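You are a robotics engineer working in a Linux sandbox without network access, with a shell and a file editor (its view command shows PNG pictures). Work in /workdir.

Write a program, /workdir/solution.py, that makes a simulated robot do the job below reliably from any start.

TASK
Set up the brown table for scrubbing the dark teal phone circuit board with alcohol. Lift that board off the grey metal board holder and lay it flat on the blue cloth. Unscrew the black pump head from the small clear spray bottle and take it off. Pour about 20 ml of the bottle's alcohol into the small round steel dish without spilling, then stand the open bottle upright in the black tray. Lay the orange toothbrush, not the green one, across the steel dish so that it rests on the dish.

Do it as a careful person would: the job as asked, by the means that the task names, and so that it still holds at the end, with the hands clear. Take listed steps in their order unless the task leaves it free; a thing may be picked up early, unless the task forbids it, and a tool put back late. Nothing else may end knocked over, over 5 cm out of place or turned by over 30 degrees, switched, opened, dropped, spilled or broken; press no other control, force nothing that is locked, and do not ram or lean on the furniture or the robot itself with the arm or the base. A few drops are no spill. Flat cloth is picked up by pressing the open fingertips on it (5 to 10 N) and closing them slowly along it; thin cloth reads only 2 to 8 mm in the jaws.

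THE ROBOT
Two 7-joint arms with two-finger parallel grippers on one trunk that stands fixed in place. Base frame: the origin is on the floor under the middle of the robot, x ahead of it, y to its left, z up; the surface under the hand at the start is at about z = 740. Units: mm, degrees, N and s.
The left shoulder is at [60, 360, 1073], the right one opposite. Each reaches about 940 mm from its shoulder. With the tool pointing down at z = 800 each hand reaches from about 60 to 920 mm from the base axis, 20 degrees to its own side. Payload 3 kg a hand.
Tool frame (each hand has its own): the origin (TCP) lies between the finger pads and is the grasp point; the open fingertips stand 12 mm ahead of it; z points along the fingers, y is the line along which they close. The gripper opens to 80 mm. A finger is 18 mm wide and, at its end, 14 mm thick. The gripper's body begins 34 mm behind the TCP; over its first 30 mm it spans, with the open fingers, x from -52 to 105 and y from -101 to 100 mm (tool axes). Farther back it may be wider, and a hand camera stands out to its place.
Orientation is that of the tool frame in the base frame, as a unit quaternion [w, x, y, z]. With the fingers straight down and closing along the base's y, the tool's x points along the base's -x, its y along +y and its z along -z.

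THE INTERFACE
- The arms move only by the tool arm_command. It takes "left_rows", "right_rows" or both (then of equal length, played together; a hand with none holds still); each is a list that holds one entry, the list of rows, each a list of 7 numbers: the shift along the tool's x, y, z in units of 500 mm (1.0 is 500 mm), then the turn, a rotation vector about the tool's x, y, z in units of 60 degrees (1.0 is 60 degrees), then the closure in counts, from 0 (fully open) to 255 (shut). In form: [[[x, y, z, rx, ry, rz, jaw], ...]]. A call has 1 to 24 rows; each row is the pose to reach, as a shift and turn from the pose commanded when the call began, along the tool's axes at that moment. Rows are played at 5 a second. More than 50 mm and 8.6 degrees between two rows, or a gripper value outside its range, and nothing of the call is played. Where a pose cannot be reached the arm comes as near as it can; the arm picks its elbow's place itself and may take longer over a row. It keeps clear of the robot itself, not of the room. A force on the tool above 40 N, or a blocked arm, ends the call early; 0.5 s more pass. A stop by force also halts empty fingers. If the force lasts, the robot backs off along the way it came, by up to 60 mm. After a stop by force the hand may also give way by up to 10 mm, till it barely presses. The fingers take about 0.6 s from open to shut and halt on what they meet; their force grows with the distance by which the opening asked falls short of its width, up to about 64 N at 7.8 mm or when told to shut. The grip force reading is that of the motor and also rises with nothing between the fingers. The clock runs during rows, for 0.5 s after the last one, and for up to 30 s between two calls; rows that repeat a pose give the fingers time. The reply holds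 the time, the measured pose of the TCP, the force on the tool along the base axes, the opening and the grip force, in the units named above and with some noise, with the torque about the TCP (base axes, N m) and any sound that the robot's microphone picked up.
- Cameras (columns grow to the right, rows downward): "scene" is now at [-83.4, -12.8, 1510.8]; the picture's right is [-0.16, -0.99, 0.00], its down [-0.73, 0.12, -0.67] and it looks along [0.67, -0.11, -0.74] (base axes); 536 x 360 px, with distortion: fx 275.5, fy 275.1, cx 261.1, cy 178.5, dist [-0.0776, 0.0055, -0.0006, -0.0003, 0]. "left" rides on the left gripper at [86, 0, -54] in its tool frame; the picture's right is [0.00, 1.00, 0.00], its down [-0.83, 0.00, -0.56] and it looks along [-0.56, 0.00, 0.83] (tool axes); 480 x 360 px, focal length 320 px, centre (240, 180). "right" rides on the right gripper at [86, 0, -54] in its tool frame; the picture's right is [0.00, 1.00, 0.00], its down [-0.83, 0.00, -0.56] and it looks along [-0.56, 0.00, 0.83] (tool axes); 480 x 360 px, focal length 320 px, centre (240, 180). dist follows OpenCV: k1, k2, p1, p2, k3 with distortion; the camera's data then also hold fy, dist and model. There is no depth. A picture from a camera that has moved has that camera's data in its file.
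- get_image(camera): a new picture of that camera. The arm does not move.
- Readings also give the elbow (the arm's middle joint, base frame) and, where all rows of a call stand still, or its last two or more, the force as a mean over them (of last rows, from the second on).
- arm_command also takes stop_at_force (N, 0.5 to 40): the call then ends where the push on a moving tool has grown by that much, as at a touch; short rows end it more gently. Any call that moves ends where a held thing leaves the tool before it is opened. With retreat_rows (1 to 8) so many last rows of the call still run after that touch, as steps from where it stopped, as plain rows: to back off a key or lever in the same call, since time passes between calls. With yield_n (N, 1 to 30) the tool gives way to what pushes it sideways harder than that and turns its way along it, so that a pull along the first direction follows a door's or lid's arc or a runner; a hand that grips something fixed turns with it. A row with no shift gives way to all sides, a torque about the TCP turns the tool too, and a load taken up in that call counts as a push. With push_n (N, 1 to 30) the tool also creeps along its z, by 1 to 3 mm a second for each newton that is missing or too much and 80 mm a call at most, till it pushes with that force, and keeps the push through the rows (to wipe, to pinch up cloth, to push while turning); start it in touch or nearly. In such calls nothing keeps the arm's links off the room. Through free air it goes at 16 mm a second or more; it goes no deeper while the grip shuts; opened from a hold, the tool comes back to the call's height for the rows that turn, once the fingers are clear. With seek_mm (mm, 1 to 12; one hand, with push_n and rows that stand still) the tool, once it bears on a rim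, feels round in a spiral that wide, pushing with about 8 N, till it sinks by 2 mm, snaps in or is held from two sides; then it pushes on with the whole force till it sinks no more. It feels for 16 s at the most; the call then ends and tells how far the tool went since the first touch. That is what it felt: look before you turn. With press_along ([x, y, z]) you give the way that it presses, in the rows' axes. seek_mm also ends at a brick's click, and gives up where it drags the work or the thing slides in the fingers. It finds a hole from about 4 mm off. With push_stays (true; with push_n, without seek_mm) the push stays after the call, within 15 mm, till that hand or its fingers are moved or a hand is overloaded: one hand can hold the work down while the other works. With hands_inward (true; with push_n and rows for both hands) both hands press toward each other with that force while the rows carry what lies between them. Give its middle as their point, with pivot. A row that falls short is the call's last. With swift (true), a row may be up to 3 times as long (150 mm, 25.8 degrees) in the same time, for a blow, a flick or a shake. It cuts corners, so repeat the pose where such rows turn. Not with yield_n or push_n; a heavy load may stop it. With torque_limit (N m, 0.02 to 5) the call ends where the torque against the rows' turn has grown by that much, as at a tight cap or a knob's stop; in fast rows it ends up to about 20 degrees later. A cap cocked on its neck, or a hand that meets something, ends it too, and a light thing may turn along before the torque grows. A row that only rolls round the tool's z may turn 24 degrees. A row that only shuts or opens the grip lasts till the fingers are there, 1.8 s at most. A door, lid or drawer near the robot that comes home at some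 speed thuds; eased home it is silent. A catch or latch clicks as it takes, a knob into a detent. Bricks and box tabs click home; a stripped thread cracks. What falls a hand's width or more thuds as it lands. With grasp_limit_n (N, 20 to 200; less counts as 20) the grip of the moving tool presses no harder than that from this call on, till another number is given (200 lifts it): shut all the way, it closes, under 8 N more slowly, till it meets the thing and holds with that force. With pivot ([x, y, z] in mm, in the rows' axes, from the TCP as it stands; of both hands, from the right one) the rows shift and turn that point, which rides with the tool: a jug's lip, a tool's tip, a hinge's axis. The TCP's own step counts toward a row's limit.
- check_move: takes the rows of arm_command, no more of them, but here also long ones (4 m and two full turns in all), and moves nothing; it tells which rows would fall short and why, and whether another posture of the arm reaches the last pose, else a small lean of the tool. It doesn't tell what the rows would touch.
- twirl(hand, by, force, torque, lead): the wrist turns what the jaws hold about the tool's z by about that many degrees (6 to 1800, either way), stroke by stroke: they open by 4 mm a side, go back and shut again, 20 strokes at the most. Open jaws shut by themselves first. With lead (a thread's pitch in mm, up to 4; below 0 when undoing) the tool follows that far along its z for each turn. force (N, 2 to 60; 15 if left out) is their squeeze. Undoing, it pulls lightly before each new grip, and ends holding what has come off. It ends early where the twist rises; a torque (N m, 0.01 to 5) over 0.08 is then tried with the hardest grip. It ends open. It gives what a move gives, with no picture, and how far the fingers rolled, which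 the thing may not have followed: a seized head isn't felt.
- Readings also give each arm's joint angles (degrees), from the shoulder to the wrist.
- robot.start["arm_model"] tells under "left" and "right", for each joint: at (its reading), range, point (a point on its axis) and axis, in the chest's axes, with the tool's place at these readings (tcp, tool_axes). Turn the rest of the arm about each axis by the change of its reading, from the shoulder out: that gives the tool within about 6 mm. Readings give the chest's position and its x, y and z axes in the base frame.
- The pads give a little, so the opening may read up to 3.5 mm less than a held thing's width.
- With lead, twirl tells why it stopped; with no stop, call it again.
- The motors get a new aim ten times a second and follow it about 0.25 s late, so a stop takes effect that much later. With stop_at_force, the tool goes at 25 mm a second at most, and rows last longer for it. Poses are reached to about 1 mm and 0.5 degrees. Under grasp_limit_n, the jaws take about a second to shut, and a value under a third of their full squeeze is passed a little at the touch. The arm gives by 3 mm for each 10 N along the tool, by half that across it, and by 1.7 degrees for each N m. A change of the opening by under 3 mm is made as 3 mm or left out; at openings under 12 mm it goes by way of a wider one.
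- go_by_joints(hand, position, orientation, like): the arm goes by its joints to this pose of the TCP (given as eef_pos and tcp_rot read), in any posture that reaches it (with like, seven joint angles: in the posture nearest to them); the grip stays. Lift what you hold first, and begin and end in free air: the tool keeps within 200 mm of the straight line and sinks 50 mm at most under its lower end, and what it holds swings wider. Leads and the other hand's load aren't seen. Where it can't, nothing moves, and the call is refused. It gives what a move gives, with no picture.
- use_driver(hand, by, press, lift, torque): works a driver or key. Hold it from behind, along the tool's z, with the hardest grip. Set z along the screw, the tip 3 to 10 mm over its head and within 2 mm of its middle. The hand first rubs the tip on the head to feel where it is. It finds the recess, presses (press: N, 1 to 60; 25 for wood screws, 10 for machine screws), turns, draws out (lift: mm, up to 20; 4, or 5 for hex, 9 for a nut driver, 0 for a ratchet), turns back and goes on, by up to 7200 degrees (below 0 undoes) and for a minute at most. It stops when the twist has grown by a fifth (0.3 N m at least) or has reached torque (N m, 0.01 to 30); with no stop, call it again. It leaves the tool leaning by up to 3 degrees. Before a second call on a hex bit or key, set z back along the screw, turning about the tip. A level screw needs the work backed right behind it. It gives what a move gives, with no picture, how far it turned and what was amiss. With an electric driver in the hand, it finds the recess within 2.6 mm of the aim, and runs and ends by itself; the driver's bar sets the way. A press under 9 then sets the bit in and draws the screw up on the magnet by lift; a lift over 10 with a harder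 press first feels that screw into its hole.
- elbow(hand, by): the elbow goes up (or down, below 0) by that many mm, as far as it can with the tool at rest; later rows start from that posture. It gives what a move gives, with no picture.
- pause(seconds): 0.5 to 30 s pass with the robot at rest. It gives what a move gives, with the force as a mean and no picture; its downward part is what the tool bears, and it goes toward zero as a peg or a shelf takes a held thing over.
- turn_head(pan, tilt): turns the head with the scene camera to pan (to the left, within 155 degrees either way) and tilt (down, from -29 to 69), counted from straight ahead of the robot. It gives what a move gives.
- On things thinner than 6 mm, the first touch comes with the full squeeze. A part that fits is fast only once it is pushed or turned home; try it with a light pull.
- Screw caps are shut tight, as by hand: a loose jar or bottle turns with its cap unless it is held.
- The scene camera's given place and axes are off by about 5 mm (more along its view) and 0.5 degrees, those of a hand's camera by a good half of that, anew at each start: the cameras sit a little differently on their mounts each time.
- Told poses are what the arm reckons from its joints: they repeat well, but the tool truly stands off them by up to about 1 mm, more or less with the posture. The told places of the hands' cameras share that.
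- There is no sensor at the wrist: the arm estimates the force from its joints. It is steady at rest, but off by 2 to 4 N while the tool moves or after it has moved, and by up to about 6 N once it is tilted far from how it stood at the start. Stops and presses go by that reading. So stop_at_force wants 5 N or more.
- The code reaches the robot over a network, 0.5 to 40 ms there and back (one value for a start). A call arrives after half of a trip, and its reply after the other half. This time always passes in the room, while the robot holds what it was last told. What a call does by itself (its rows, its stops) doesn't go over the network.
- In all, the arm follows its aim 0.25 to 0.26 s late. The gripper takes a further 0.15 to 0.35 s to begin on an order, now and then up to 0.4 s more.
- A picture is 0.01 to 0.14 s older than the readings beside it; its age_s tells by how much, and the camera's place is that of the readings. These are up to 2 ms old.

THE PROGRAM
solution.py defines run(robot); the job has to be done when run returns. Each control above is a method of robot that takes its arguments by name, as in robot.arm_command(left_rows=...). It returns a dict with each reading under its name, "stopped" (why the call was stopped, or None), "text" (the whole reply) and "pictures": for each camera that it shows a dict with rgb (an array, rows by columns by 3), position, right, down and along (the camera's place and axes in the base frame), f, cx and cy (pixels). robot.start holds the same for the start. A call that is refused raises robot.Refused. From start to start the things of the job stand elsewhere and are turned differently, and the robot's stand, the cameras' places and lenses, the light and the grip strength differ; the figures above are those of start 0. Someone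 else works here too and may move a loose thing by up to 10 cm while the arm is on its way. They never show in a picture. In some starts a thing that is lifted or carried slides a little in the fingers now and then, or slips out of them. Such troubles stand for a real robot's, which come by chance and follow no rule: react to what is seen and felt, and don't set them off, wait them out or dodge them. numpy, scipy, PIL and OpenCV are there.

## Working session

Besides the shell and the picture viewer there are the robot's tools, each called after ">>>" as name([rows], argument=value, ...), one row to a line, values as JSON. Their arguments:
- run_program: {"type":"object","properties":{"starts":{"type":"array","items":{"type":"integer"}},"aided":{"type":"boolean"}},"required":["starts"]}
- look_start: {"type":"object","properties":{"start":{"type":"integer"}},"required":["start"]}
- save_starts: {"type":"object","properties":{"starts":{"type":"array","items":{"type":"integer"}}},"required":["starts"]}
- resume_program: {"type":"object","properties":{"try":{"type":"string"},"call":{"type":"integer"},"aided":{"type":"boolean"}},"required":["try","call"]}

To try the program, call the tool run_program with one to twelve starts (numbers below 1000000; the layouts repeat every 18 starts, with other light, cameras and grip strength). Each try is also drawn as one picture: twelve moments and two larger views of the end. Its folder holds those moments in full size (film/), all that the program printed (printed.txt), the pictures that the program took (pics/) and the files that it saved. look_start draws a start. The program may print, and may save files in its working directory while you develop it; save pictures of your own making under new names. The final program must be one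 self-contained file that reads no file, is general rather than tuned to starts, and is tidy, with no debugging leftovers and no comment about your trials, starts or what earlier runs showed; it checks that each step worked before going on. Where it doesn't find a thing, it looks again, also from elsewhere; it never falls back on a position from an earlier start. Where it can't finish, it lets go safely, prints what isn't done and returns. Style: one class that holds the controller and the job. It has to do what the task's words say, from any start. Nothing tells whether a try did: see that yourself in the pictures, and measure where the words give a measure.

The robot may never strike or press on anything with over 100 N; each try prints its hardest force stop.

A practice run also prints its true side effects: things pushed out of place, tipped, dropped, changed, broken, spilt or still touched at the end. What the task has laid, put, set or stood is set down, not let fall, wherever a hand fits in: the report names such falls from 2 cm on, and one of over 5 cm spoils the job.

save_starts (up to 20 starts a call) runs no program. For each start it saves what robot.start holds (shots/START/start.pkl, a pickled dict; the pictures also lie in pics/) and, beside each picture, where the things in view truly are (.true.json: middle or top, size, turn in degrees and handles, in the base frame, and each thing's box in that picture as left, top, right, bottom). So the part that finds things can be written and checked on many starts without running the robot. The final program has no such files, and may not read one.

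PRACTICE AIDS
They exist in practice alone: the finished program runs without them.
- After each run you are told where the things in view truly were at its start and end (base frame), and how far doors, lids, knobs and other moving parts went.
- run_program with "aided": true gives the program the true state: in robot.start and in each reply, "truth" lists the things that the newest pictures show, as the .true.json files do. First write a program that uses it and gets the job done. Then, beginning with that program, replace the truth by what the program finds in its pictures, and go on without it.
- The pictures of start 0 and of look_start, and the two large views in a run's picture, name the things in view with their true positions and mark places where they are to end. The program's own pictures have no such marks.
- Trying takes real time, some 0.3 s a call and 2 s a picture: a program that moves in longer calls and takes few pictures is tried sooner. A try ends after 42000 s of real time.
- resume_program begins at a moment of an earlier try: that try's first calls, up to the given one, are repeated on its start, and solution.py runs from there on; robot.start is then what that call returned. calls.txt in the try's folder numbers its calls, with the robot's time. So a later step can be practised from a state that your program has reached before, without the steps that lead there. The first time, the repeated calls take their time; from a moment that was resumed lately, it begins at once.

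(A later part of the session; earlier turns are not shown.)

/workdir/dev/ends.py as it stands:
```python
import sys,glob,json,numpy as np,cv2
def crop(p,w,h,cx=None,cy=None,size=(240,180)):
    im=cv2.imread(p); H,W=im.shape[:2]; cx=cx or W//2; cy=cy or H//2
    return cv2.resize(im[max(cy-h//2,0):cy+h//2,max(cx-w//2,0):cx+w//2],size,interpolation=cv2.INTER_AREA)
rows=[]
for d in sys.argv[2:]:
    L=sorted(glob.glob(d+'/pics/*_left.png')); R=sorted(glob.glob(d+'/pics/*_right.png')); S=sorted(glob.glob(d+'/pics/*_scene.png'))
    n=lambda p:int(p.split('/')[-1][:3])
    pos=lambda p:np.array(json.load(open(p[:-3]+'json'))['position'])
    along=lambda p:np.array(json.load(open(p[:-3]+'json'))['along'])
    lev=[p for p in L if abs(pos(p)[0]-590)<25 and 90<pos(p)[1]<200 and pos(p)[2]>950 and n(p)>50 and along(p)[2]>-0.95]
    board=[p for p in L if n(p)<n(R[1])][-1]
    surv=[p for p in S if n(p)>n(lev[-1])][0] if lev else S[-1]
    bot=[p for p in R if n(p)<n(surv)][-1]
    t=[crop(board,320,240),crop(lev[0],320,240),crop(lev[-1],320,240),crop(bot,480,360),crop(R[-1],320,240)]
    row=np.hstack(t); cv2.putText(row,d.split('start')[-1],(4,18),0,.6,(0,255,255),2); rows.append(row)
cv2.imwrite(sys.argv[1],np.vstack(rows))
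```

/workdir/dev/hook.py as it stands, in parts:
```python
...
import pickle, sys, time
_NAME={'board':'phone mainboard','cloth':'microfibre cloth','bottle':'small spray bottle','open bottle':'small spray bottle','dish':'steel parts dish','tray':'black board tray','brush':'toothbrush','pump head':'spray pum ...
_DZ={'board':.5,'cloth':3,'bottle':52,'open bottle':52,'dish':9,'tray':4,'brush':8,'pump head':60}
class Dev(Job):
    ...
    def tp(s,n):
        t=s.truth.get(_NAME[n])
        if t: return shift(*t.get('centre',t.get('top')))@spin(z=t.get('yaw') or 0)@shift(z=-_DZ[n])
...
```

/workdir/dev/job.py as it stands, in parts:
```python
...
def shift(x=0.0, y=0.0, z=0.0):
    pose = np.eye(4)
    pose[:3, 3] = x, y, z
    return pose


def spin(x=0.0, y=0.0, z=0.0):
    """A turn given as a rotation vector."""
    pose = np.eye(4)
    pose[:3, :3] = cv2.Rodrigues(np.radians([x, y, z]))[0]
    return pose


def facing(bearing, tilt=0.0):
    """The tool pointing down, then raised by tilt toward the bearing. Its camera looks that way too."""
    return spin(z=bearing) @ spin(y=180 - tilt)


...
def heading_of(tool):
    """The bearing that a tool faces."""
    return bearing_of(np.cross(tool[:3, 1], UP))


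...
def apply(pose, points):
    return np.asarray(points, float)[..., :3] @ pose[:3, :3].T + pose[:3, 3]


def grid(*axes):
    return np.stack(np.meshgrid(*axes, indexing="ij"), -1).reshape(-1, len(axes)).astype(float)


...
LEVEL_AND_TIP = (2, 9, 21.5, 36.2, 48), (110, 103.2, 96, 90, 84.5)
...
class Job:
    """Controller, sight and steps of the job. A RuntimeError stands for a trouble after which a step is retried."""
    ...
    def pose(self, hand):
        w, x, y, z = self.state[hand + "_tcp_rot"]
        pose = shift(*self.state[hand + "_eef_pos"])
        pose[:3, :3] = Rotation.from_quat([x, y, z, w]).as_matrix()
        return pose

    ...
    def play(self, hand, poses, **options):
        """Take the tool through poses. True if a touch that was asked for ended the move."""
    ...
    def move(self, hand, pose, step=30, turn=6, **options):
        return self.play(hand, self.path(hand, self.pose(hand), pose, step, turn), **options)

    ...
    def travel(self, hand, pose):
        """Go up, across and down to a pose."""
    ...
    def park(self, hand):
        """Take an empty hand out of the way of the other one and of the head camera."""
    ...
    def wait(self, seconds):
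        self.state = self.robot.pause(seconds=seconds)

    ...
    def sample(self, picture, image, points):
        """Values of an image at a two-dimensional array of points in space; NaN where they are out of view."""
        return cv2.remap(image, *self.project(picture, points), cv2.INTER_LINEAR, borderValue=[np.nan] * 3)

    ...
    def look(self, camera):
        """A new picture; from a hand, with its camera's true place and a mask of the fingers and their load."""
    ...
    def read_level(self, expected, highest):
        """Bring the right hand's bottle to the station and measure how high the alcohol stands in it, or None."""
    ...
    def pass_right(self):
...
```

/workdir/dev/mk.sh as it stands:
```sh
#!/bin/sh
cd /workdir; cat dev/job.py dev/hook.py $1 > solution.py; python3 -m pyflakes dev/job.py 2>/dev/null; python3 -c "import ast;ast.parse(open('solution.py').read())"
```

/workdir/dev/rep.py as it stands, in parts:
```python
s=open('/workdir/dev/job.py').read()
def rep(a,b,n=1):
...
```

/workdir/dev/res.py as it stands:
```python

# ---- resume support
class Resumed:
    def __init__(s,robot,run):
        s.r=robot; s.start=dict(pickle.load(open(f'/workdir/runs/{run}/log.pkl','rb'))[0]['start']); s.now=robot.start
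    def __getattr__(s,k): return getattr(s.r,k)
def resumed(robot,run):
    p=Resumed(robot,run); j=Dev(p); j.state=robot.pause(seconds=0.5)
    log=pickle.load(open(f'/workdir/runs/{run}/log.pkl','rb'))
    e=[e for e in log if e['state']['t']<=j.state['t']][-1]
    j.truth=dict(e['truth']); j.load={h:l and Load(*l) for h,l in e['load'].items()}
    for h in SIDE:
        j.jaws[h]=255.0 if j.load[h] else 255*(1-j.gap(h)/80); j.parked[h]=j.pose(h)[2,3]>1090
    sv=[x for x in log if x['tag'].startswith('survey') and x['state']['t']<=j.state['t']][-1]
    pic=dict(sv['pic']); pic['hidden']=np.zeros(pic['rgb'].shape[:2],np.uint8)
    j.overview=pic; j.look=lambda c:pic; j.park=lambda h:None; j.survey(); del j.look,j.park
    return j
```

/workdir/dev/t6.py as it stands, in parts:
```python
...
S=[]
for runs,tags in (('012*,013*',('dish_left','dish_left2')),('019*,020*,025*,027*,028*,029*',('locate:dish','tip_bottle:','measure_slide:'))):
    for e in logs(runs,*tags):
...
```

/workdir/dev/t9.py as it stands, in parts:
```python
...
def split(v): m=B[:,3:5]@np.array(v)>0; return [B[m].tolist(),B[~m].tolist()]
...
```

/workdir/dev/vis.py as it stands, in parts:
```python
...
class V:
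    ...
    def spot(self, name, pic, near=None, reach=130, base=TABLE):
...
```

```bash
cd /workdir; for f in runs/038_start100/pics/*_left.json; do python -c "
import json,sys;d=json.load(open('$f'));print('$f'[-13:],[round(x) for x in d['position']],[round(x,2) for x in d['along']])"; done
```

```text
000_left.json [453, 177, 1084] [0.56, 0.0, -0.83]
008_left.json [608, -3, 1018] [0.56, 0.0, -0.83]
014_left.json [389, 297, 1042] [0.57, 0.01, -0.82]
018_left.json [536, 406, 852] [0.01, -0.76, -0.65]
029_left.json [703, 87, 827] [0.39, -0.64, -0.66]
038_left.json [681, 120, 1028] [0.3, -0.48, -0.83]
040_left.json [680, 120, 1017] [0.29, -0.48, -0.83]
073_left.json [601, 204, 896] [-0.17, -0.98, 0.11]
077_left.json [602, 205, 889] [-0.17, -0.98, 0.11]
086_left.json [570, 24, 800] [-0.15, -0.82, 0.56]
096_left.json [569, 24, 800] [-0.14, -0.81, 0.56]
127_left.json [422, 144, 928] [-0.15, -0.92, -0.36]
129_left.json [487, 61, 870] [-0.5, -0.79, -0.36]
133_left.json [498, 78, 812] [-0.44, -0.68, -0.58]
135_left.json [499, 79, 802] [-0.47, -0.72, -0.51]
145_left.json [569, 24, 805] [-0.14, -0.81, 0.56]
159_left.json [601, 205, 887] [-0.17, -0.98, 0.11]
163_left.json [601, 205, 880] [-0.17, -0.98, 0.11]
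```

```bash
cd /workdir; sed -i 's/    lev=\[p for p in L.*/    lev=[p for p in L if abs(along(p)[2]-0.11)<0.04 and abs(along(p)[1]+0.98)<0.02]/' dev/ends.py; python dev/ends.py pics/ends_a.png runs/038_start10[0-5]
```

```text
(no output)
```

View /workdir/pics/ends_a.png

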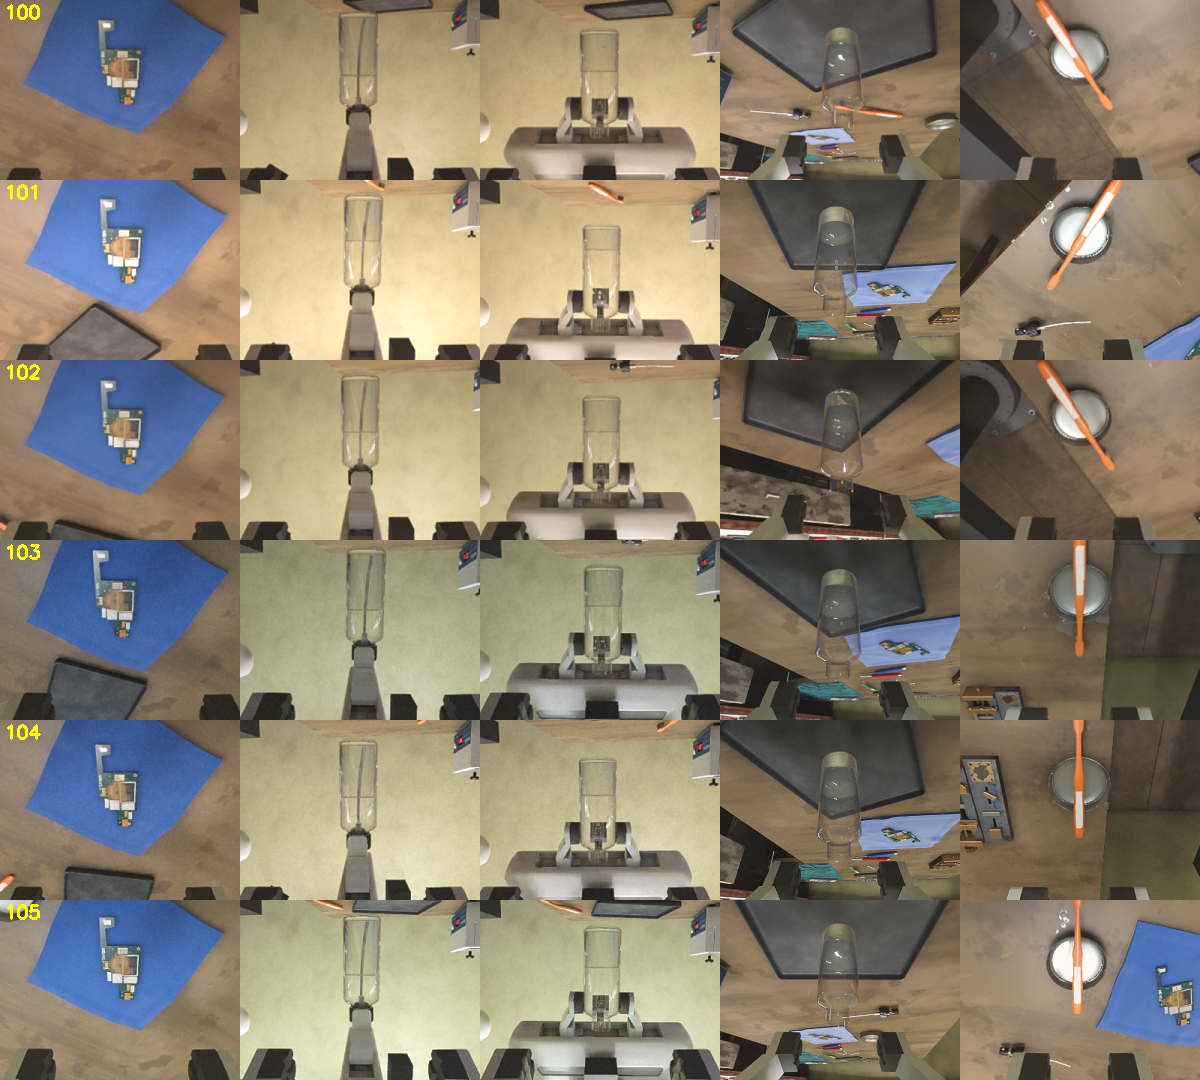

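```bash
cd /workdir; python - <<'E'
import glob,cv2,numpy as np,json
t=[]
for s in range(100,106):
    d=f'runs/038_start{s}'
    R=sorted(glob.glob(d+'/pics/*_right.png')); S=sorted(glob.glob(d+'/pics/*_scene.png'))
    n=lambda p:int(p.split('/')[-1][:3])
    p=[p for p in R if n(p)>n(S[-2])][0]
    t.append(cv2.resize(cv2.imread(p)[60:300,80:400],(480,360),interpolation=cv2.INTER_CUBIC))
cv2.imwrite('pics/drops_a.png',np.vstack([np.hstack(t[:3]),np.hstack(t[3:])]))
E
```

```text
(no output)
```

View /workdir/pics/drops_a.png

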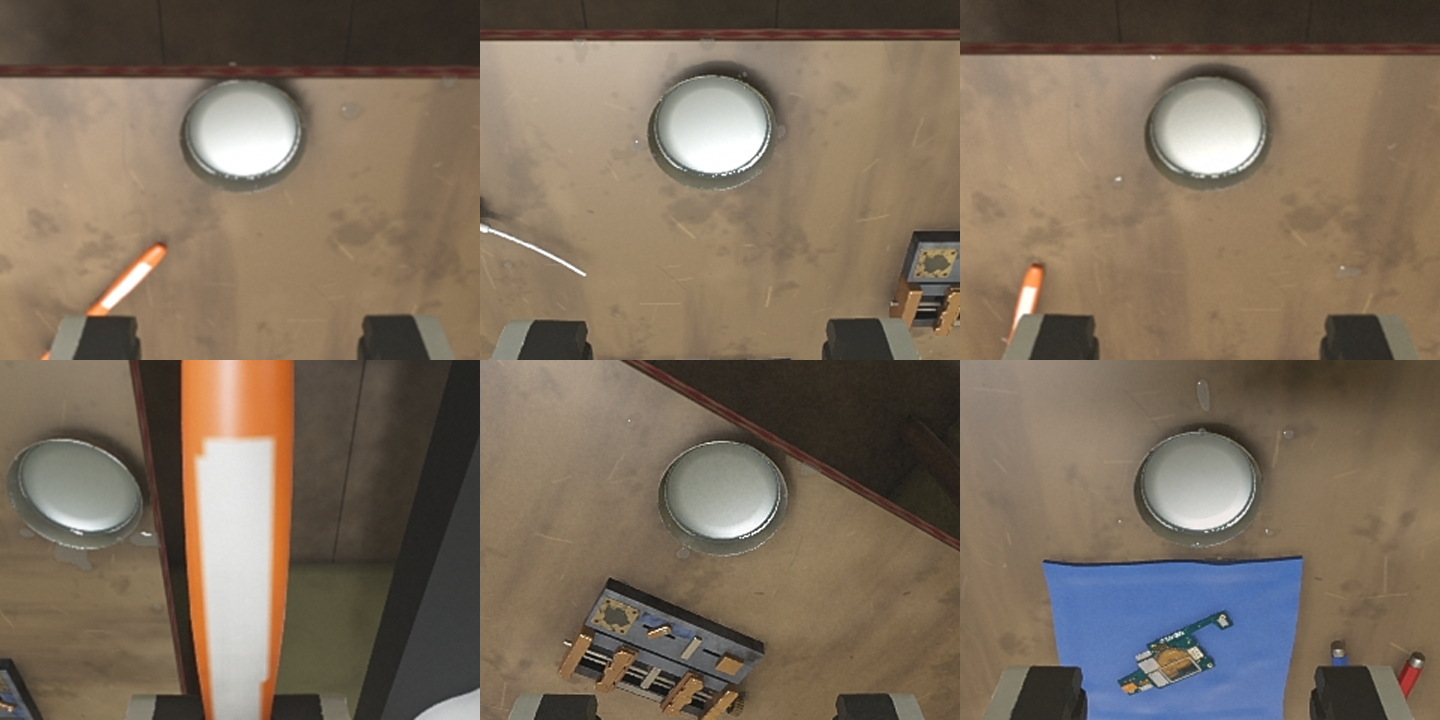

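```bash
cd /workdir; cat dev/x_pour.py; echo ------; cat dev/x_par.py; echo ------; cat dev/pour.py; echo -----; ls runs | tr '\n' ' '; grep -l -i "spil" runs/*/printed.txt | head; ls runs/038_start103/pics | grep png | tr '\n' ' '
```

```text
exec(open('/workdir/dev/res.py').read())
def run(robot):
    j=resumed(robot,'020_start8'); exec(open('/workdir/dev/x_par.py').read(),globals())
    dish=j.tp('dish'); way=spin(z=heading_of(j.pose('left'))); spot=dish@way
    def P(a):
        h=np.interp(a,*HEIGHT); return spot@shift(LIP,0,h)@spin(y=a)@shift(-9,0,-104)@j.load['left'].grasp
    j.move('left',P(70),step=5)
    j.play('left',[P(a) for a in ANG],**OPT)
    j.play('left',[P(a) for a in [*np.arange(ANG[-1]-BACK,70,-BACK),70]])
    j.wait(2)
    j.move("left", shift(z=90) @ j.pose("left") @ spin(y=-20), step=15, turn=4)
    j.move("left", shift(0,150,60) @ j.pose("left"), step=15, turn=4)
    j.travel('right',dish@facing(40,-20)@shift(10,0,-230))
    p=j.look('right')
    pts=(grid(np.arange(130,-130,-.7),np.arange(130,-130,-.7),[0])+dish[:3,3]).reshape(372,372,3)
    cv2.imwrite('top.png',np.uint8(np.nan_to_num(j.sample(p,np.float32(p['rgb']),pts)))[...,::-1])
    j.full_level=45.5; j.park('right')
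    j.pass_right(); print('left in bottle',j.read_level(25,48))
------
LIP=-28; HEIGHT=((70,83,106),(47.5,25,20.5)); BACK=6
tip=94.7; ANG=[74,78,78,78,tip,tip,tip,tip]; OPT=dict(swift=True)
------
exec(open('/workdir/dev/base.py').read())
D=np.array([447,62,740.]); az=-100; d=Rz(az)[:,0]
PROF=np.array([(s,np.interp(s,[0,15,17,20,24,104],[10.5,10.5,13.5,17,19,19])) for s in np.arange(0,104.1,.5)])
def lip_h(th,fwd,clear=2.5):
    t=np.radians(th); s,r=PROF.T
    x=fwd-s*np.sin(t)+(r-9)*np.cos(t); z=-s*np.cos(t)-(r-9)*np.sin(t)
    need=clear+np.where(np.abs(x+40)<=clear,19,0)+np.where(x>-40,6,0)*(np.abs(x+40)>clear)
    return float((need-z).max())
def pose(th,h=None,fwd=10,clear=2.5):
    R=ori(az,90-th)
    if h is None: h=lip_h(th,fwd,clear)
    lip=D+d*fwd+[0,0,h]
    return lip-R@np.array([-66,0,9.]),R
def finish(c,fwd):
    c.note(c.r.pause(seconds=1.5))
    c.move('left',*pose(55,90,fwd),astep=4)
    c.move('left',*pose(30,140,fwd-20),astep=5)
    c.move('left',*pose(0,230,fwd-60),astep=5)
    c.note(c.r.pause(seconds=1.5))
    c.look('right')
-----
002_start0 003_start1 004_start0 005_start0 006_start0 007_start0 008_start0 009_start0 010_start0 011_start1 012_start1 013_start2 013_start3 013_start4 013_start5 013_start6 013_start7 014_start3 015_start5 016_start3 017_start4 019_start8 020_start10 020_start11 020_start8 020_start9 021_start8 022_start8 023_start8 024_start8 025_start12 025_start13 025_start14 025_start7 025_start9 026_start9 027_start12 027_start15 027_start16 027_start17 027_start9 028_start0 028_start1 028_start15 028_start17 028_start2 028_start9 029_start0 029_start3 029_start4 029_start5 029_start6 029_start8 030_start10 030_start11 030_start21 030_start30 030_start5 030_start6 031_start0 031_start13 031_start3 031_start7 032_start0 032_start13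 032_start3 032_start7 033_start0 033_start12 033_start13 033_start14 033_start3 033_start7 034_start14 034_start16 034_start22 034_start25 034_start3 035_start1 035_start2 035_start4 035_start5 036_start11 036_start16 036_start2 036_start3 036_start4 037_start19 037_start20 037_start23 037_start26 037_start27 037_start33 038_start100 038_start101 038_start102 038_start103 038_start104 038_start105 000_left.png 000_right.png 000_scene.png 005_scene.png 009_left.png 015_left.png 019_left.png 030_left.png 039_left.png 042_left.png 046_scene.png 049_right.png 054_right.png 058_right.png 060_right.png 074_left.png 078_left.png 087_left.png 097_left.png 128_left.png 130_left.png 133_scene.png 134_left.png 144_left.png 158_left.png 161_left.png 170_right.png 176_right.png 179_scene.png 182_right.png 186_right.png 190_right.png 192_right.png 201_scene.png 205_right.png 210_scene.png 219_right.png 220_right.png 
```

```bash
cd /workdir; python - <<'E'
import glob,cv2,numpy as np,json
d='runs/038_start103'
R=sorted(glob.glob(d+'/pics/*_right.png'));L=sorted(glob.glob(d+'/pics/*_left.png'))
t=[cv2.imread(p) for p in R[-7:]]+[cv2.imread(p) for p in L[-5:-3]]
print(R[-7:],L[-5:-3])
cv2.imwrite('pics/d103.png',np.vstack([np.hstack(t[i:i+3]) for i in (0,3,6)]))
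E
```

```text
['runs/038_start103/pics/182_right.png', 'runs/038_start103/pics/186_right.png', 'runs/038_start103/pics/190_right.png', 'runs/038_start103/pics/192_right.png', 'runs/038_start103/pics/205_right.png', 'runs/038_start103/pics/219_right.png', 'runs/038_start103/pics/220_right.png'] ['runs/038_start103/pics/130_left.png', 'runs/038_start103/pics/134_left.png']
```

View /workdir/pics/d103.png

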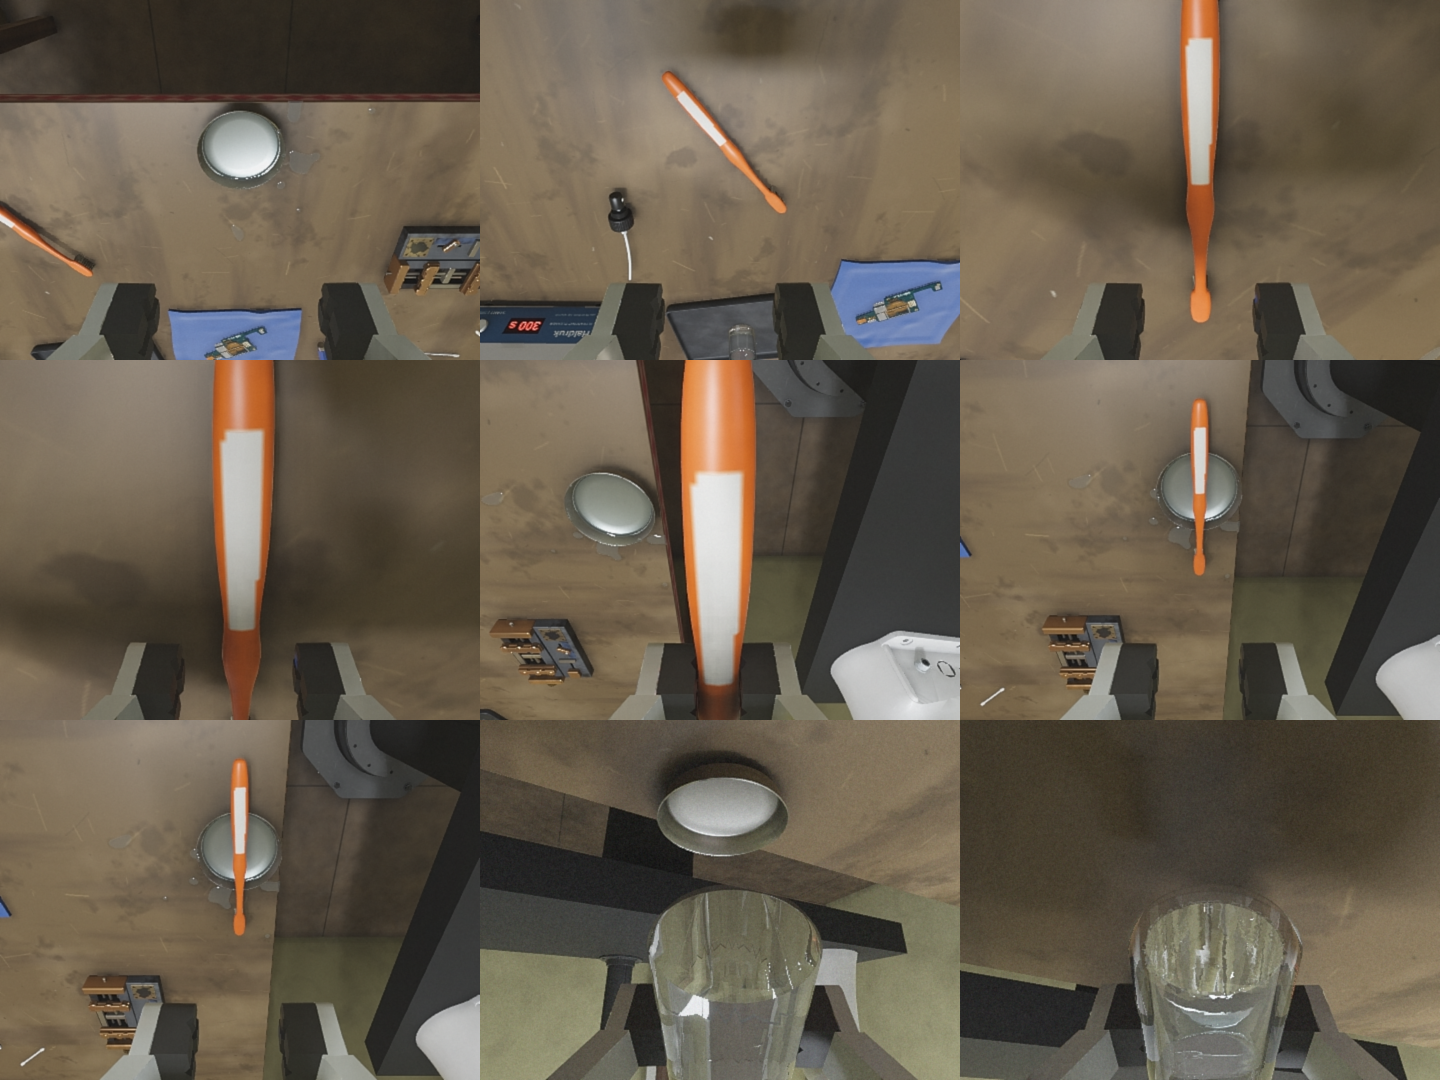

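```bash
cd /workdir; cat dev/res.py; sed -n 125,142p runs/038_start103/calls.txt; grep -n "tip_bottle\|pour" runs/037_start20/trace.txt | cut -c1-140; tail -1 runs/037_start*/printed.txt; ls runs/02[1-4]_start8
```

```text
# ---- resume support
class Resumed:
    def __init__(s,robot,run):
        s.r=robot; s.start=dict(pickle.load(open(f'/workdir/runs/{run}/log.pkl','rb'))[0]['start']); s.now=robot.start
    def __getattr__(s,k): return getattr(s.r,k)
def resumed(robot,run):
    p=Resumed(robot,run); j=Dev(p); j.state=robot.pause(seconds=0.5)
    log=pickle.load(open(f'/workdir/runs/{run}/log.pkl','rb'))
    e=[e for e in log if e['state']['t']<=j.state['t']][-1]
    j.truth=dict(e['truth']); j.load={h:l and Load(*l) for h,l in e['load'].items()}
    for h in SIDE:
        j.jaws[h]=255.0 if j.load[h] else 255*(1-j.gap(h)/80); j.parked[h]=j.pose(h)[2,3]>1090
    sv=[x for x in log if x['tag'].startswith('survey') and x['state']['t']<=j.state['t']][-1]
    pic=dict(sv['pic']); pic['hidden']=np.zeros(pic['rgb'].shape[:2],np.uint8)
    j.overview=pic; j.look=lambda c:pic; j.park=lambda h:None; j.survey(); del j.look,j.park
    return j
125 234.5 s arm_command
126 237.0 s arm_command
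127 238.9 s arm_command
128 240.6 s arm_command
129 243.2 s arm_command
130 243.9 s arm_command
131 245.4 s arm_command
132 246.9 s pause
133 246.9 s get_image
134 247.7 s arm_command
135 249.2 s pause
136 249.2 s get_image
137 250.5 s arm_command
138 252.0 s arm_command
139 255.4 s go_by_joints
140 256.6 s arm_command
141 259.1 s arm_command
142 259.8 s arm_command
91:[198]     l tip_bottle [540 229 916] e0.7/0.4 j[   1    8    5  134   46   50 -128] g36.1 
97:[203]     l tip_bottle [442 227 874] e0.8/0.5 j[   2    3    6  148   50   46 -140] g36.1 
98:[203] look 17 left tip_bottle: L[442 226 874] R[ 389 -490 1100]
100:[205]     l tip_bottle [450 248 816] e0.6/0.3 j[   3   12    6  147   49   36 -143] g36.1 
101:[206]     l tip_bottle [450 248 788] e0.6/0.2 j[   7   16    6  148   47   24 -139] g36.1 
106:[207]     l tip_bottle [450 248 776] e0.6/0.2 j[   9   18    5  147   49   24 -141] g36.1 
107:[209]     l pour [450 248 777] e0.5/0.3 j[  45   19  -22  152   16    9 -101] g36.1 
108:[211]     l pour [450 248 776] e0.7/0.3 j[   4   18    9  147   47   22 -141] g36.1 
109:[215]     l tip_bottle [450 248 866] e0.8/0.3 j[  -4    7    8  145   50   52 -146] g36.1 
runs/021_start8:
calls.txt
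film
film.png
pics
printed.txt
solution.py
top.png

runs/022_start8:
calls.txt
film
film.png
pics
printed.txt
solution.py
top.png

runs/023_start8:
calls.txt
film
film.png
pics
printed.txt
solution.py
top.png

runs/024_start8:
calls.txt
film
film.png
o.png
pics
printed.txt
solution.pytail: option used in invalid context -- 1
```

```bash
cd /workdir; cat > dev/drops.py <<'E'
import sys,glob,pickle,json
exec(open('/workdir/dev/job.py').read())
J=Job.__new__(Job); tiles=[]
for d in sorted(glob.glob('runs/03[3-7]_*')):
    try: log=pickle.load(open(d+'/log.pkl','rb'))
    except Exception: continue
    tips=[i for i,e in enumerate(log) if e['tag'].startswith('tip_bottle')]
    if not tips: continue
    e=log[tips[-1]]; J.state=e['state']; way=heading_of(J.pose('left'))
    aft=[x for x in log[tips[-1]:] if x['tag']=='locate:dish' and x['cam']=='right']
    if not aft: continue
    x=aft[0]; t=x['truth']['steel parts dish']['centre']
    P=shift(t[0],t[1],740)@spin(z=way)
    pts=apply(P,grid(np.arange(110,-110,-1.),np.arange(110,-110,-1.),[0])).reshape(220,220,3)
    im=np.uint8(np.nan_to_num(J.sample(x['pic'],np.float32(x['pic']['rgb']),pts)))[...,::-1].copy()
    last=open(d+'/printed.txt').read().split('levels')[-1].split()
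    cv2.putText(im,d[5:8]+'_'+d.split('start')[1]+' '+last[0][:4]+' '+last[1][:4],(2,14),0,.45,(0,255,255),1); tiles.append(im)
while len(tiles)%6: tiles.append(tiles[0]*0)
cv2.imwrite('pics/drops_b.png',np.vstack([np.hstack(tiles[i:i+6]) for i in range(0,len(tiles),6)]))
E
python dev/drops.py
```

```text
(no output)
```

View /workdir/pics/drops_b.png

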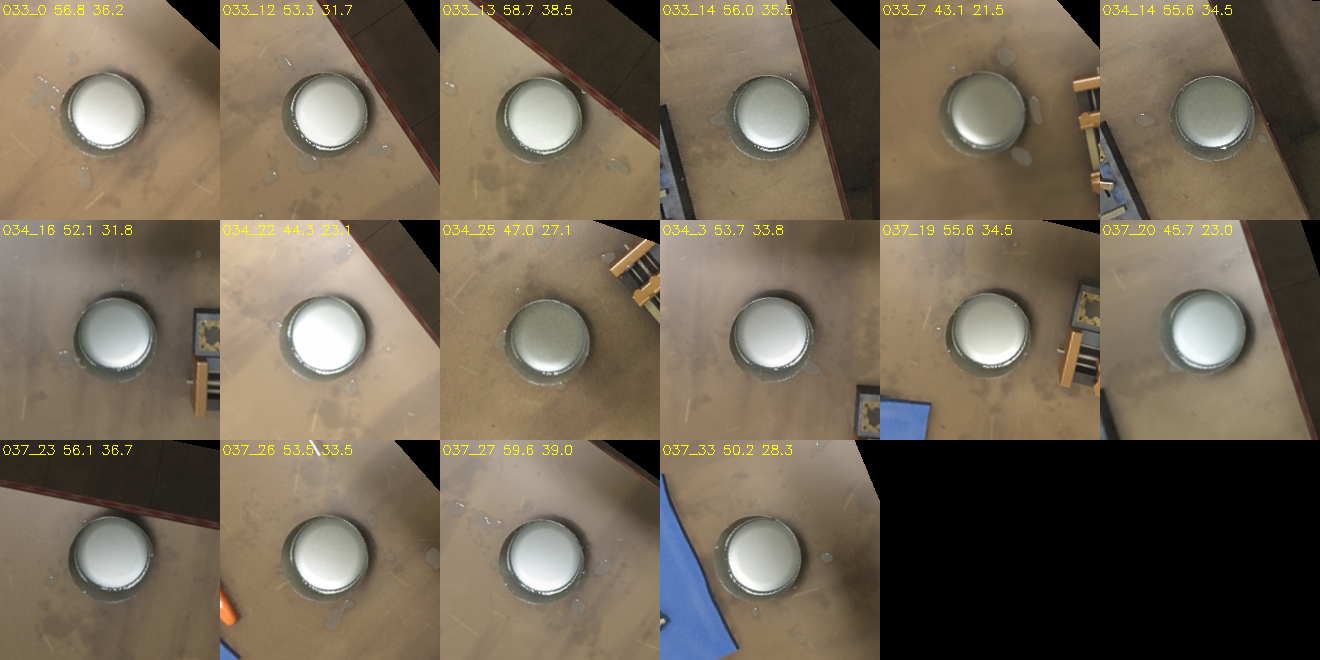

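```bash
cd /workdir; for s in 27 26; do grep -n "tip_bottle\|pour\|slide" runs/037_start$s/trace.txt | sed -n 5,16p | cut -c1-130; done; sed -n 106,120p runs/037_start27/calls.txt;  sed -n 106,120p runs/037_start26/calls.txt
cat > dev/x_pour2.py <<'E'
exec(open('/workdir/dev/res.py').read())
def run(robot):
    import fcntl,json
    with open('/workdir/dev/queue.json') as f: queue=json.load(f)
    t=robot.start['t']; key=[k for k in queue if abs(float(k)-t)<0.3][0]; par=queue[key]; print(par)
    j=resumed(robot,par['run'])
    dish=j.tp('dish'); way=spin(z=heading_of(j.pose('left'))); spot=dish@way
    def P(a):
        h=np.interp(a,*par.get('height',((70,83,106),(51,25,20.5)))); lip=np.interp(a,*par['lip']) if isinstance(par['lip'],list) else par['lip']
        return spot@shift(lip,0,h)@spin(y=a)@shift(-9,0,-104)@j.load['left'].grasp
    tip=float(np.interp(par['full']-21,*LEVEL_AND_TIP))
    j.move('left',P(70),step=5)
    if par['ang']:
        ang=eval(par['ang']); j.play('left',[P(a) for a in ang])
        j.play('left',[P(a) for a in [*np.arange(ang[-1]-par.get('back',6),70,-par.get('back',6)),70]])
    j.wait(2)
    j.move("left", shift(z=90) @ j.pose("left") @ spin(y=-20), step=15, turn=4)
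    j.move("left", shift(560,330,950) @ facing(-100,50), step=20, turn=4)
    pts=apply(spot,grid(np.arange(150,-150,-.7),np.arange(150,-150,-.7),[0])).reshape(429,429,3); tops=[]
    for b in (0,70):
        j.travel('right',dish@facing(b,-20)@shift(20,0,-230)); j.wait(.5); p=j.look('right')
        tops.append(np.uint8(np.nan_to_num(j.sample(p,np.float32(p['rgb']),pts)))[...,::-1])
    cv2.imwrite('top.png',np.hstack(tops)); json.dump(par,open('par.json','w'))
    if par['ang']:
        j.park('right'); j.pass_right(); print('poured',par['full']-j.read_level(par['full']-20,59))
E
sh dev/mk.sh dev/x_pour2.py
```

```text
92:[194]     l tip_bottle [539 229 914] e0.6/0.2 j[   2    8    4  134   46   50 -128] g35.9 
98:[202]     l tip_bottle [483  39 874] e1.5/0.2 j[  15   23   12  119   30   58 -137] g35.9 
99:[202] look 17 left tip_bottle: L[484  40 874] R[ 389 -490 1100]
101:[204]     l tip_bottle [503  53 816] e1.1/0.1 j[  17   29   11  118   26   48 -136] g35.9 
102:[205]     l tip_bottle [503  53 788] e0.9/0.2 j[  21   30    9  121   22   38 -133] g35.9 
105:[205] look 19 left measure_slide: L[502  53 789] R[ 389 -490 1100]
106:[205]   slide 38.0 -> 38.0 true 39.5
107:[206]     l tip_bottle [503  53 776] e0.2/0.4 j[  22   32    9  120   21   37 -132] g35.9 
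108:[208]     l pour [503  53 771] e0.5/0.3 j[  38   30   -3  127    7   22 -115] g35.9 
109:[209]     l pour [503  53 776] e0.6/0.4 j[  22   32    9  121   22   37 -133] g35.9 
110:[214]     l tip_bottle [502  53 866] e0.6/0.1 j[  11   27   14  114   30   63 -139] g35.9 
114:[222] look 20 left measure_slide: L[560 -30 886] R[ 389 -490 1100]
92:[201]     l tip_bottle [540 229 915] e0.5/0.3 j[   1    8    4  134   46   50 -128] g36.1 
98:[207]     l tip_bottle [568 124 874] e0.6/0.2 j[   9   26    7  112   32   61 -136] g36.1 
99:[207] look 17 left tip_bottle: L[568 124 874] R[ 390 -490 1099]
101:[208]     l tip_bottle [584 141 816] e0.3/0.3 j[  10   32    6  112   28   51 -136] g36.2 
102:[210]     l tip_bottle [584 141 788] e1.1/0.5 j[  14   33    4  114   24   42 -133] g36.1 
105:[210] look 19 left measure_slide: L[584 142 789] R[ 390 -490 1099]
106:[210]   slide 38.0 -> 38.0 true 38.7
107:[211]     l tip_bottle [584 141 776] e1.3/0.4 j[  14   35    4  114   24   40 -133] g36.2 
108:[213]     l pour [585 142 774] e0.7/0.2 j[  32   33   -8  121    8   25 -114] g36.1 
109:[214]     l pour [584 141 776] e0.8/0.3 j[  14   35    4  114   24   40 -133] g36.1 
110:[218]     l tip_bottle [584 141 866] e0.7/0.2 j[   4   31    9  107   31   66 -138] g36.1 
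114:[226] look 20 left measure_slide: L[560 -29 885] R[ 390 -490 1099]
106 201.9 s arm_command
107 201.9 s get_image
108 203.5 s arm_command
109 205.0 s arm_command
110 205.0 s get_image
111 205.0 s get_image
112 206.1 s arm_command
113 207.8 s arm_command
114 209.2 s arm_command
115 211.7 s pause
116 213.7 s arm_command
117 214.4 s arm_command
118 218.9 s arm_command
119 221.8 s arm_command
120 221.8 s get_image
106 207.0 s arm_command
107 207.0 s get_image
108 208.5 s arm_command
109 209.8 s arm_command
110 209.8 s get_image
111 209.8 s get_image
112 210.9 s arm_command
113 212.7 s arm_command
114 214.0 s arm_command
115 216.5 s pause
116 218.4 s arm_command
117 219.1 s arm_command
118 222.8 s arm_command
119 225.7 s arm_command
120 225.7 s get_image
```

```bash
cd /workdir; cat > dev/q.py <<'E'
import sys,json
par=eval('dict('+sys.argv[1]+')')
json.dump({'205.0':dict(par,run='037_start27',full=59.6),'209.8':dict(par,run='037_start26',full=53.5)},open('/workdir/dev/queue.json','w'))
E
python dev/q.py "lip=-28,ang=None"
```

```text
(no output)
```

>>> resume_program(try="037_start27", call=111, aided=true)

```text
start 27: the program ran to its end; ended at 233 s after 14 calls; force stops 0; side effects: spray bottle tipped; spray bottle is still touched; picture: runs/039_start27/film.png
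truly, at the start (base frame, mm): phone mainboard middle [521.0, 246.0, 766.0], turned -90.0 degrees; microfibre cloth middle [703.0, -2.0, 743.0], its own corners [[605.0, 91.0, 743.0], [609.0, -95.0, 743.0], [795.0, -92.0, 743.0], [791.0, 94.0, 743.0]], 100% lying open; small spray bottle middle [500.0, -104.0, 792.0], turned -90.0 degrees; steel parts dish middle [427.0, 0.0, 749.0], turned -36.0 degrees; black board tray top [511.0, -405.0, 744.0], turned 36.0 degrees; toothbrush middle [333.0, -343.0, 748.0], turned 75.0 degrees; cleaner lid middle [759.0, -490.0, 856.0], turned to -0.0 degrees (shut 0.0, open 105.0); board tray middle [511.0, -405.0, 747.0], turned 36.0 degrees; spray pump head middle [500.0, -104.0, 800.0], turned -90.0 degrees; ultrasonic cleaner middle [760.0, -490.0, 796.0], turned -90.0 degrees; right holder jaw middle [521.0, 217.0, 757.0], slid to 0.0 (shut -4.0, open 16.0); cleaner start button middle [693.0, -551.0, 780.0], slid to -0.0 (shut 0.0, open 2.0); left holder jaw middle [521.0, 275.0, 757.0], slid to 0.0 (shut -4.0, open 16.0); flat precision screwdriver middle [756.0, 144.0, 746.0], turned 14.0 degrees; circuit board holder middle [501.0, 246.0, 752.0], turned -90.0 degrees; holder screw knob middle [521.0, 289.0, 751.0], turned to 0.0 degrees (shut -480.0, open 1920.0)
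truly, at the end (base frame, mm): phone mainboard middle [707.0, -4.0, 747.0], turned -149.0 degrees; microfibre cloth middle [703.0, -2.0, 743.0], its own corners [[605.0, 91.0, 743.0], [609.0, -94.0, 743.0], [795.0, -92.0, 743.0], [790.0, 93.0, 743.0]], 100% lying open; small spray bottle middle [558.0, 321.0, 959.0], turned -83.0 degrees; steel parts dish middle [427.0, 0.0, 749.0], turned -36.0 degrees; black board tray top [511.0, -405.0, 744.0], turned 36.0 degrees; toothbrush middle [333.0, -343.0, 748.0], turned 75.0 degrees; left holder jaw middle [521.0, 275.0, 757.0], slid to -0.0 (shut -4.0, open 16.0); holder screw knob middle [521.0, 289.0, 751.0], turned to -0.0 degrees (shut -480.0, open 1920.0); chip clamp slider middle [473.0, 292.0, 757.0], slid to 0.0 (shut 0.0, open 20.0); circuit board holder middle [501.0, 246.0, 752.0], turned -90.0 degrees; right holder jaw middle [521.0, 217.0, 757.0], slid to -0.0 (shut -4.0, open 16.0); chip clamp lever middle [469.0, 229.0, 757.0], turned to 0.0 degrees (shut 0.0, open 80.0); toothbrush middle [830.0, 350.0, 748.0], turned -82.0 degrees; mobile phone middle [760.0, 520.0, 746.0], turned -78.0 degrees; higher capacity phone battery middle [638.0, 620.0, 742.0], turned -121.0 degrees; spray pump head middle [705.0, -245.0, 752.0], turned -89.0 degrees
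truly, parts that move: cleaner lid turns from 0 (shut) to 105 (open) degrees: -0 at the start, -0 to -0 on the way, -0 at the end; right holder jaw slides from -4 (shut) to 16 (open) mm: 0 at the start, 0 to 0 on the way, -0 at the end; cleaner start button slides from 0 (shut) to 2 (open) mm: -0 at the start, -0 to -0 on the way, -0 at the end; left holder jaw slides from -4 (shut) to 16 (open) mm: 0 at the start, 0 to 0 on the way, -0 at the end; holder screw knob turns from -480 (shut) to 1920 (open) degrees: 0 at the start, 0 to 0 on the way, -0 at the end; chip clamp slider slides from 0 (shut) to 20 (open) mm: 0 at the start, 0 to 0 on the way, 0 at the end; chip clamp lever turns from 0 (shut) to 80 (open) degrees: 0 at the start, 0 to 0 on the way, 0 at the end
{'lip': -28, 'ang': None, 'run': '037_start27', 'full': 59.6}
```

```bash
cd /workdir; python dev/q.py "lip=-28,ang='[*np.arange(tip,70,-8)[::-1]]+[tip]*3'"
```

```text
(no output)
```

>>> resume_program(try="037_start27", call=111, aided=true)

```text
start 27: the program ran to its end; ended at 277 s after 47 calls; force stops 0; side effects: spray bottle is still touched; picture: runs/040_start27/film.png
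truly, at the start (base frame, mm): phone mainboard middle [521.0, 246.0, 766.0], turned -90.0 degrees; microfibre cloth middle [703.0, -2.0, 743.0], its own corners [[605.0, 91.0, 743.0], [609.0, -95.0, 743.0], [795.0, -92.0, 743.0], [791.0, 94.0, 743.0]], 100% lying open; small spray bottle middle [500.0, -104.0, 792.0], turned -90.0 degrees; steel parts dish middle [427.0, 0.0, 749.0], turned -36.0 degrees; black board tray top [511.0, -405.0, 744.0], turned 36.0 degrees; toothbrush middle [333.0, -343.0, 748.0], turned 75.0 degrees; cleaner lid middle [759.0, -490.0, 856.0], turned to -0.0 degrees (shut 0.0, open 105.0); board tray middle [511.0, -405.0, 747.0], turned 36.0 degrees; spray pump head middle [500.0, -104.0, 800.0], turned -90.0 degrees; ultrasonic cleaner middle [760.0, -490.0, 796.0], turned -90.0 degrees; right holder jaw middle [521.0, 217.0, 757.0], slid to 0.0 (shut -4.0, open 16.0); cleaner start button middle [693.0, -551.0, 780.0], slid to -0.0 (shut 0.0, open 2.0); left holder jaw middle [521.0, 275.0, 757.0], slid to 0.0 (shut -4.0, open 16.0); flat precision screwdriver middle [756.0, 144.0, 746.0], turned 14.0 degrees; circuit board holder middle [501.0, 246.0, 752.0], turned -90.0 degrees; holder screw knob middle [521.0, 289.0, 751.0], turned to 0.0 degrees (shut -480.0, open 1920.0)
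truly, at the end (base frame, mm): phone mainboard middle [707.0, -4.0, 747.0], turned -149.0 degrees; microfibre cloth middle [703.0, -2.0, 743.0], its own corners [[605.0, 91.0, 743.0], [609.0, -94.0, 743.0], [795.0, -92.0, 743.0], [790.0, 93.0, 743.0]], 100% lying open; small spray bottle middle [560.0, -30.0, 897.0], turned -87.0 degrees; steel parts dish middle [427.0, 0.0, 749.0], turned -36.0 degrees; black board tray top [511.0, -405.0, 744.0], turned 36.0 degrees; toothbrush middle [333.0, -343.0, 748.0], turned 75.0 degrees; right holder jaw middle [521.0, 217.0, 757.0], slid to -0.0 (shut -4.0, open 16.0); chip clamp lever middle [469.0, 229.0, 757.0], turned to 0.0 degrees (shut 0.0, open 80.0); flat precision screwdriver middle [756.0, 144.0, 746.0], turned 14.0 degrees; circuit board holder middle [501.0, 246.0, 752.0], turned -90.0 degrees; left holder jaw middle [521.0, 275.0, 757.0], slid to -0.0 (shut -4.0, open 16.0); holder screw knob middle [521.0, 289.0, 751.0], turned to -0.0 degrees (shut -480.0, open 1920.0); cross precision screwdriver middle [771.0, 190.0, 746.0], turned -6.0 degrees; chip clamp slider middle [473.0, 292.0, 757.0], slid to 0.0 (shut 0.0, open 20.0); spray button middle [641.0, -246.0, 752.0], slid to -0.0 (shut 0.0, open 4.0); spray pump head middle [705.0, -245.0, 752.0], turned -89.0 degrees
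truly, parts that move: cleaner lid turns from 0 (shut) to 105 (open) degrees: -0 at the start, -0 to -0 on the way, -0 at the end; right holder jaw slides from -4 (shut) to 16 (open) mm: 0 at the start, 0 to 0 on the way, -0 at the end; cleaner start button slides from 0 (shut) to 2 (open) mm: -0 at the start, -0 to -0 on the way, -0 at the end; left holder jaw slides from -4 (shut) to 16 (open) mm: 0 at the start, 0 to 0 on the way, -0 at the end; holder screw knob turns from -480 (shut) to 1920 (open) degrees: 0 at the start, 0 to 0 on the way, -0 at the end; chip clamp slider slides from 0 (shut) to 20 (open) mm: 0 at the start, 0 to 0 on the way, 0 at the end; spray button slides from 0 (shut) to 4 (open) mm: -0 at the start, -0 to -0 on the way, -0 at the end; chip clamp lever turns from 0 (shut) to 80 (open) degrees: 0 at the start, 0 to 0 on the way, 0 at the end
{'lip': -28, 'ang': '[*np.arange(tip,70,-8)[::-1]]+[tip]*3', 'run': '037_start27', 'full': 59.6}
poured 21.725
```

```bash
cd /workdir; python dev/q.py "lip=-20,ang='[*np.arange(tip,70,-1)[::-1]]+[tip]*3'"
```

```text
(no output)
```

>>> resume_program(try="037_start27", call=111, aided=true)

```text
start 27: the program ran to its end; ended at 280 s after 47 calls; force stops 0; side effects: spray bottle is still touched; picture: runs/041_start27/film.png
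truly, at the start (base frame, mm): phone mainboard middle [521.0, 246.0, 766.0], turned -90.0 degrees; microfibre cloth middle [703.0, -2.0, 743.0], its own corners [[605.0, 91.0, 743.0], [609.0, -95.0, 743.0], [795.0, -92.0, 743.0], [791.0, 94.0, 743.0]], 100% lying open; small spray bottle middle [500.0, -104.0, 792.0], turned -90.0 degrees; steel parts dish middle [427.0, 0.0, 749.0], turned -36.0 degrees; black board tray top [511.0, -405.0, 744.0], turned 36.0 degrees; toothbrush middle [333.0, -343.0, 748.0], turned 75.0 degrees; cleaner lid middle [759.0, -490.0, 856.0], turned to -0.0 degrees (shut 0.0, open 105.0); board tray middle [511.0, -405.0, 747.0], turned 36.0 degrees; spray pump head middle [500.0, -104.0, 800.0], turned -90.0 degrees; ultrasonic cleaner middle [760.0, -490.0, 796.0], turned -90.0 degrees; right holder jaw middle [521.0, 217.0, 757.0], slid to 0.0 (shut -4.0, open 16.0); cleaner start button middle [693.0, -551.0, 780.0], slid to -0.0 (shut 0.0, open 2.0); left holder jaw middle [521.0, 275.0, 757.0], slid to 0.0 (shut -4.0, open 16.0); flat precision screwdriver middle [756.0, 144.0, 746.0], turned 14.0 degrees; circuit board holder middle [501.0, 246.0, 752.0], turned -90.0 degrees; holder screw knob middle [521.0, 289.0, 751.0], turned to 0.0 degrees (shut -480.0, open 1920.0)
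truly, at the end (base frame, mm): phone mainboard middle [707.0, -4.0, 747.0], turned -149.0 degrees; microfibre cloth middle [703.0, -2.0, 743.0], its own corners [[605.0, 91.0, 743.0], [609.0, -94.0, 743.0], [795.0, -92.0, 743.0], [790.0, 93.0, 743.0]], 100% lying open; small spray bottle middle [561.0, -31.0, 897.0], turned -87.0 degrees; steel parts dish middle [424.0, 0.0, 749.0], turned -37.0 degrees; black board tray top [511.0, -405.0, 744.0], turned 36.0 degrees; toothbrush middle [333.0, -343.0, 748.0], turned 75.0 degrees; right holder jaw middle [521.0, 217.0, 757.0], slid to -0.0 (shut -4.0, open 16.0); chip clamp lever middle [469.0, 229.0, 757.0], turned to 0.0 degrees (shut 0.0, open 80.0); flat precision screwdriver middle [756.0, 144.0, 746.0], turned 14.0 degrees; circuit board holder middle [501.0, 246.0, 752.0], turned -90.0 degrees; left holder jaw middle [521.0, 275.0, 757.0], slid to -0.0 (shut -4.0, open 16.0); holder screw knob middle [521.0, 289.0, 751.0], turned to -0.0 degrees (shut -480.0, open 1920.0); cross precision screwdriver middle [771.0, 190.0, 746.0], turned -6.0 degrees; chip clamp slider middle [473.0, 292.0, 757.0], slid to 0.0 (shut 0.0, open 20.0); spray button middle [641.0, -246.0, 752.0], slid to -0.0 (shut 0.0, open 4.0); spray pump head middle [705.0, -245.0, 752.0], turned -89.0 degrees
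truly, parts that move: cleaner lid turns from 0 (shut) to 105 (open) degrees: -0 at the start, -0 to -0 on the way, -0 at the end; right holder jaw slides from -4 (shut) to 16 (open) mm: 0 at the start, 0 to 0 on the way, -0 at the end; cleaner start button slides from 0 (shut) to 2 (open) mm: -0 at the start, -0 to -0 on the way, -0 at the end; left holder jaw slides from -4 (shut) to 16 (open) mm: 0 at the start, 0 to 0 on the way, -0 at the end; holder screw knob turns from -480 (shut) to 1920 (open) degrees: 0 at the start, 0 to 0 on the way, -0 at the end; chip clamp slider slides from 0 (shut) to 20 (open) mm: 0 at the start, 0 to 0 on the way, 0 at the end; spray button slides from 0 (shut) to 4 (open) mm: -0 at the start, -0 to -0 on the way, -0 at the end; chip clamp lever turns from 0 (shut) to 80 (open) degrees: 0 at the start, 0 to 0 on the way, 0 at the end
{'lip': -20, 'ang': '[*np.arange(tip,70,-1)[::-1]]+[tip]*3', 'run': '037_start27', 'full': 59.6}
poured 47.725
```

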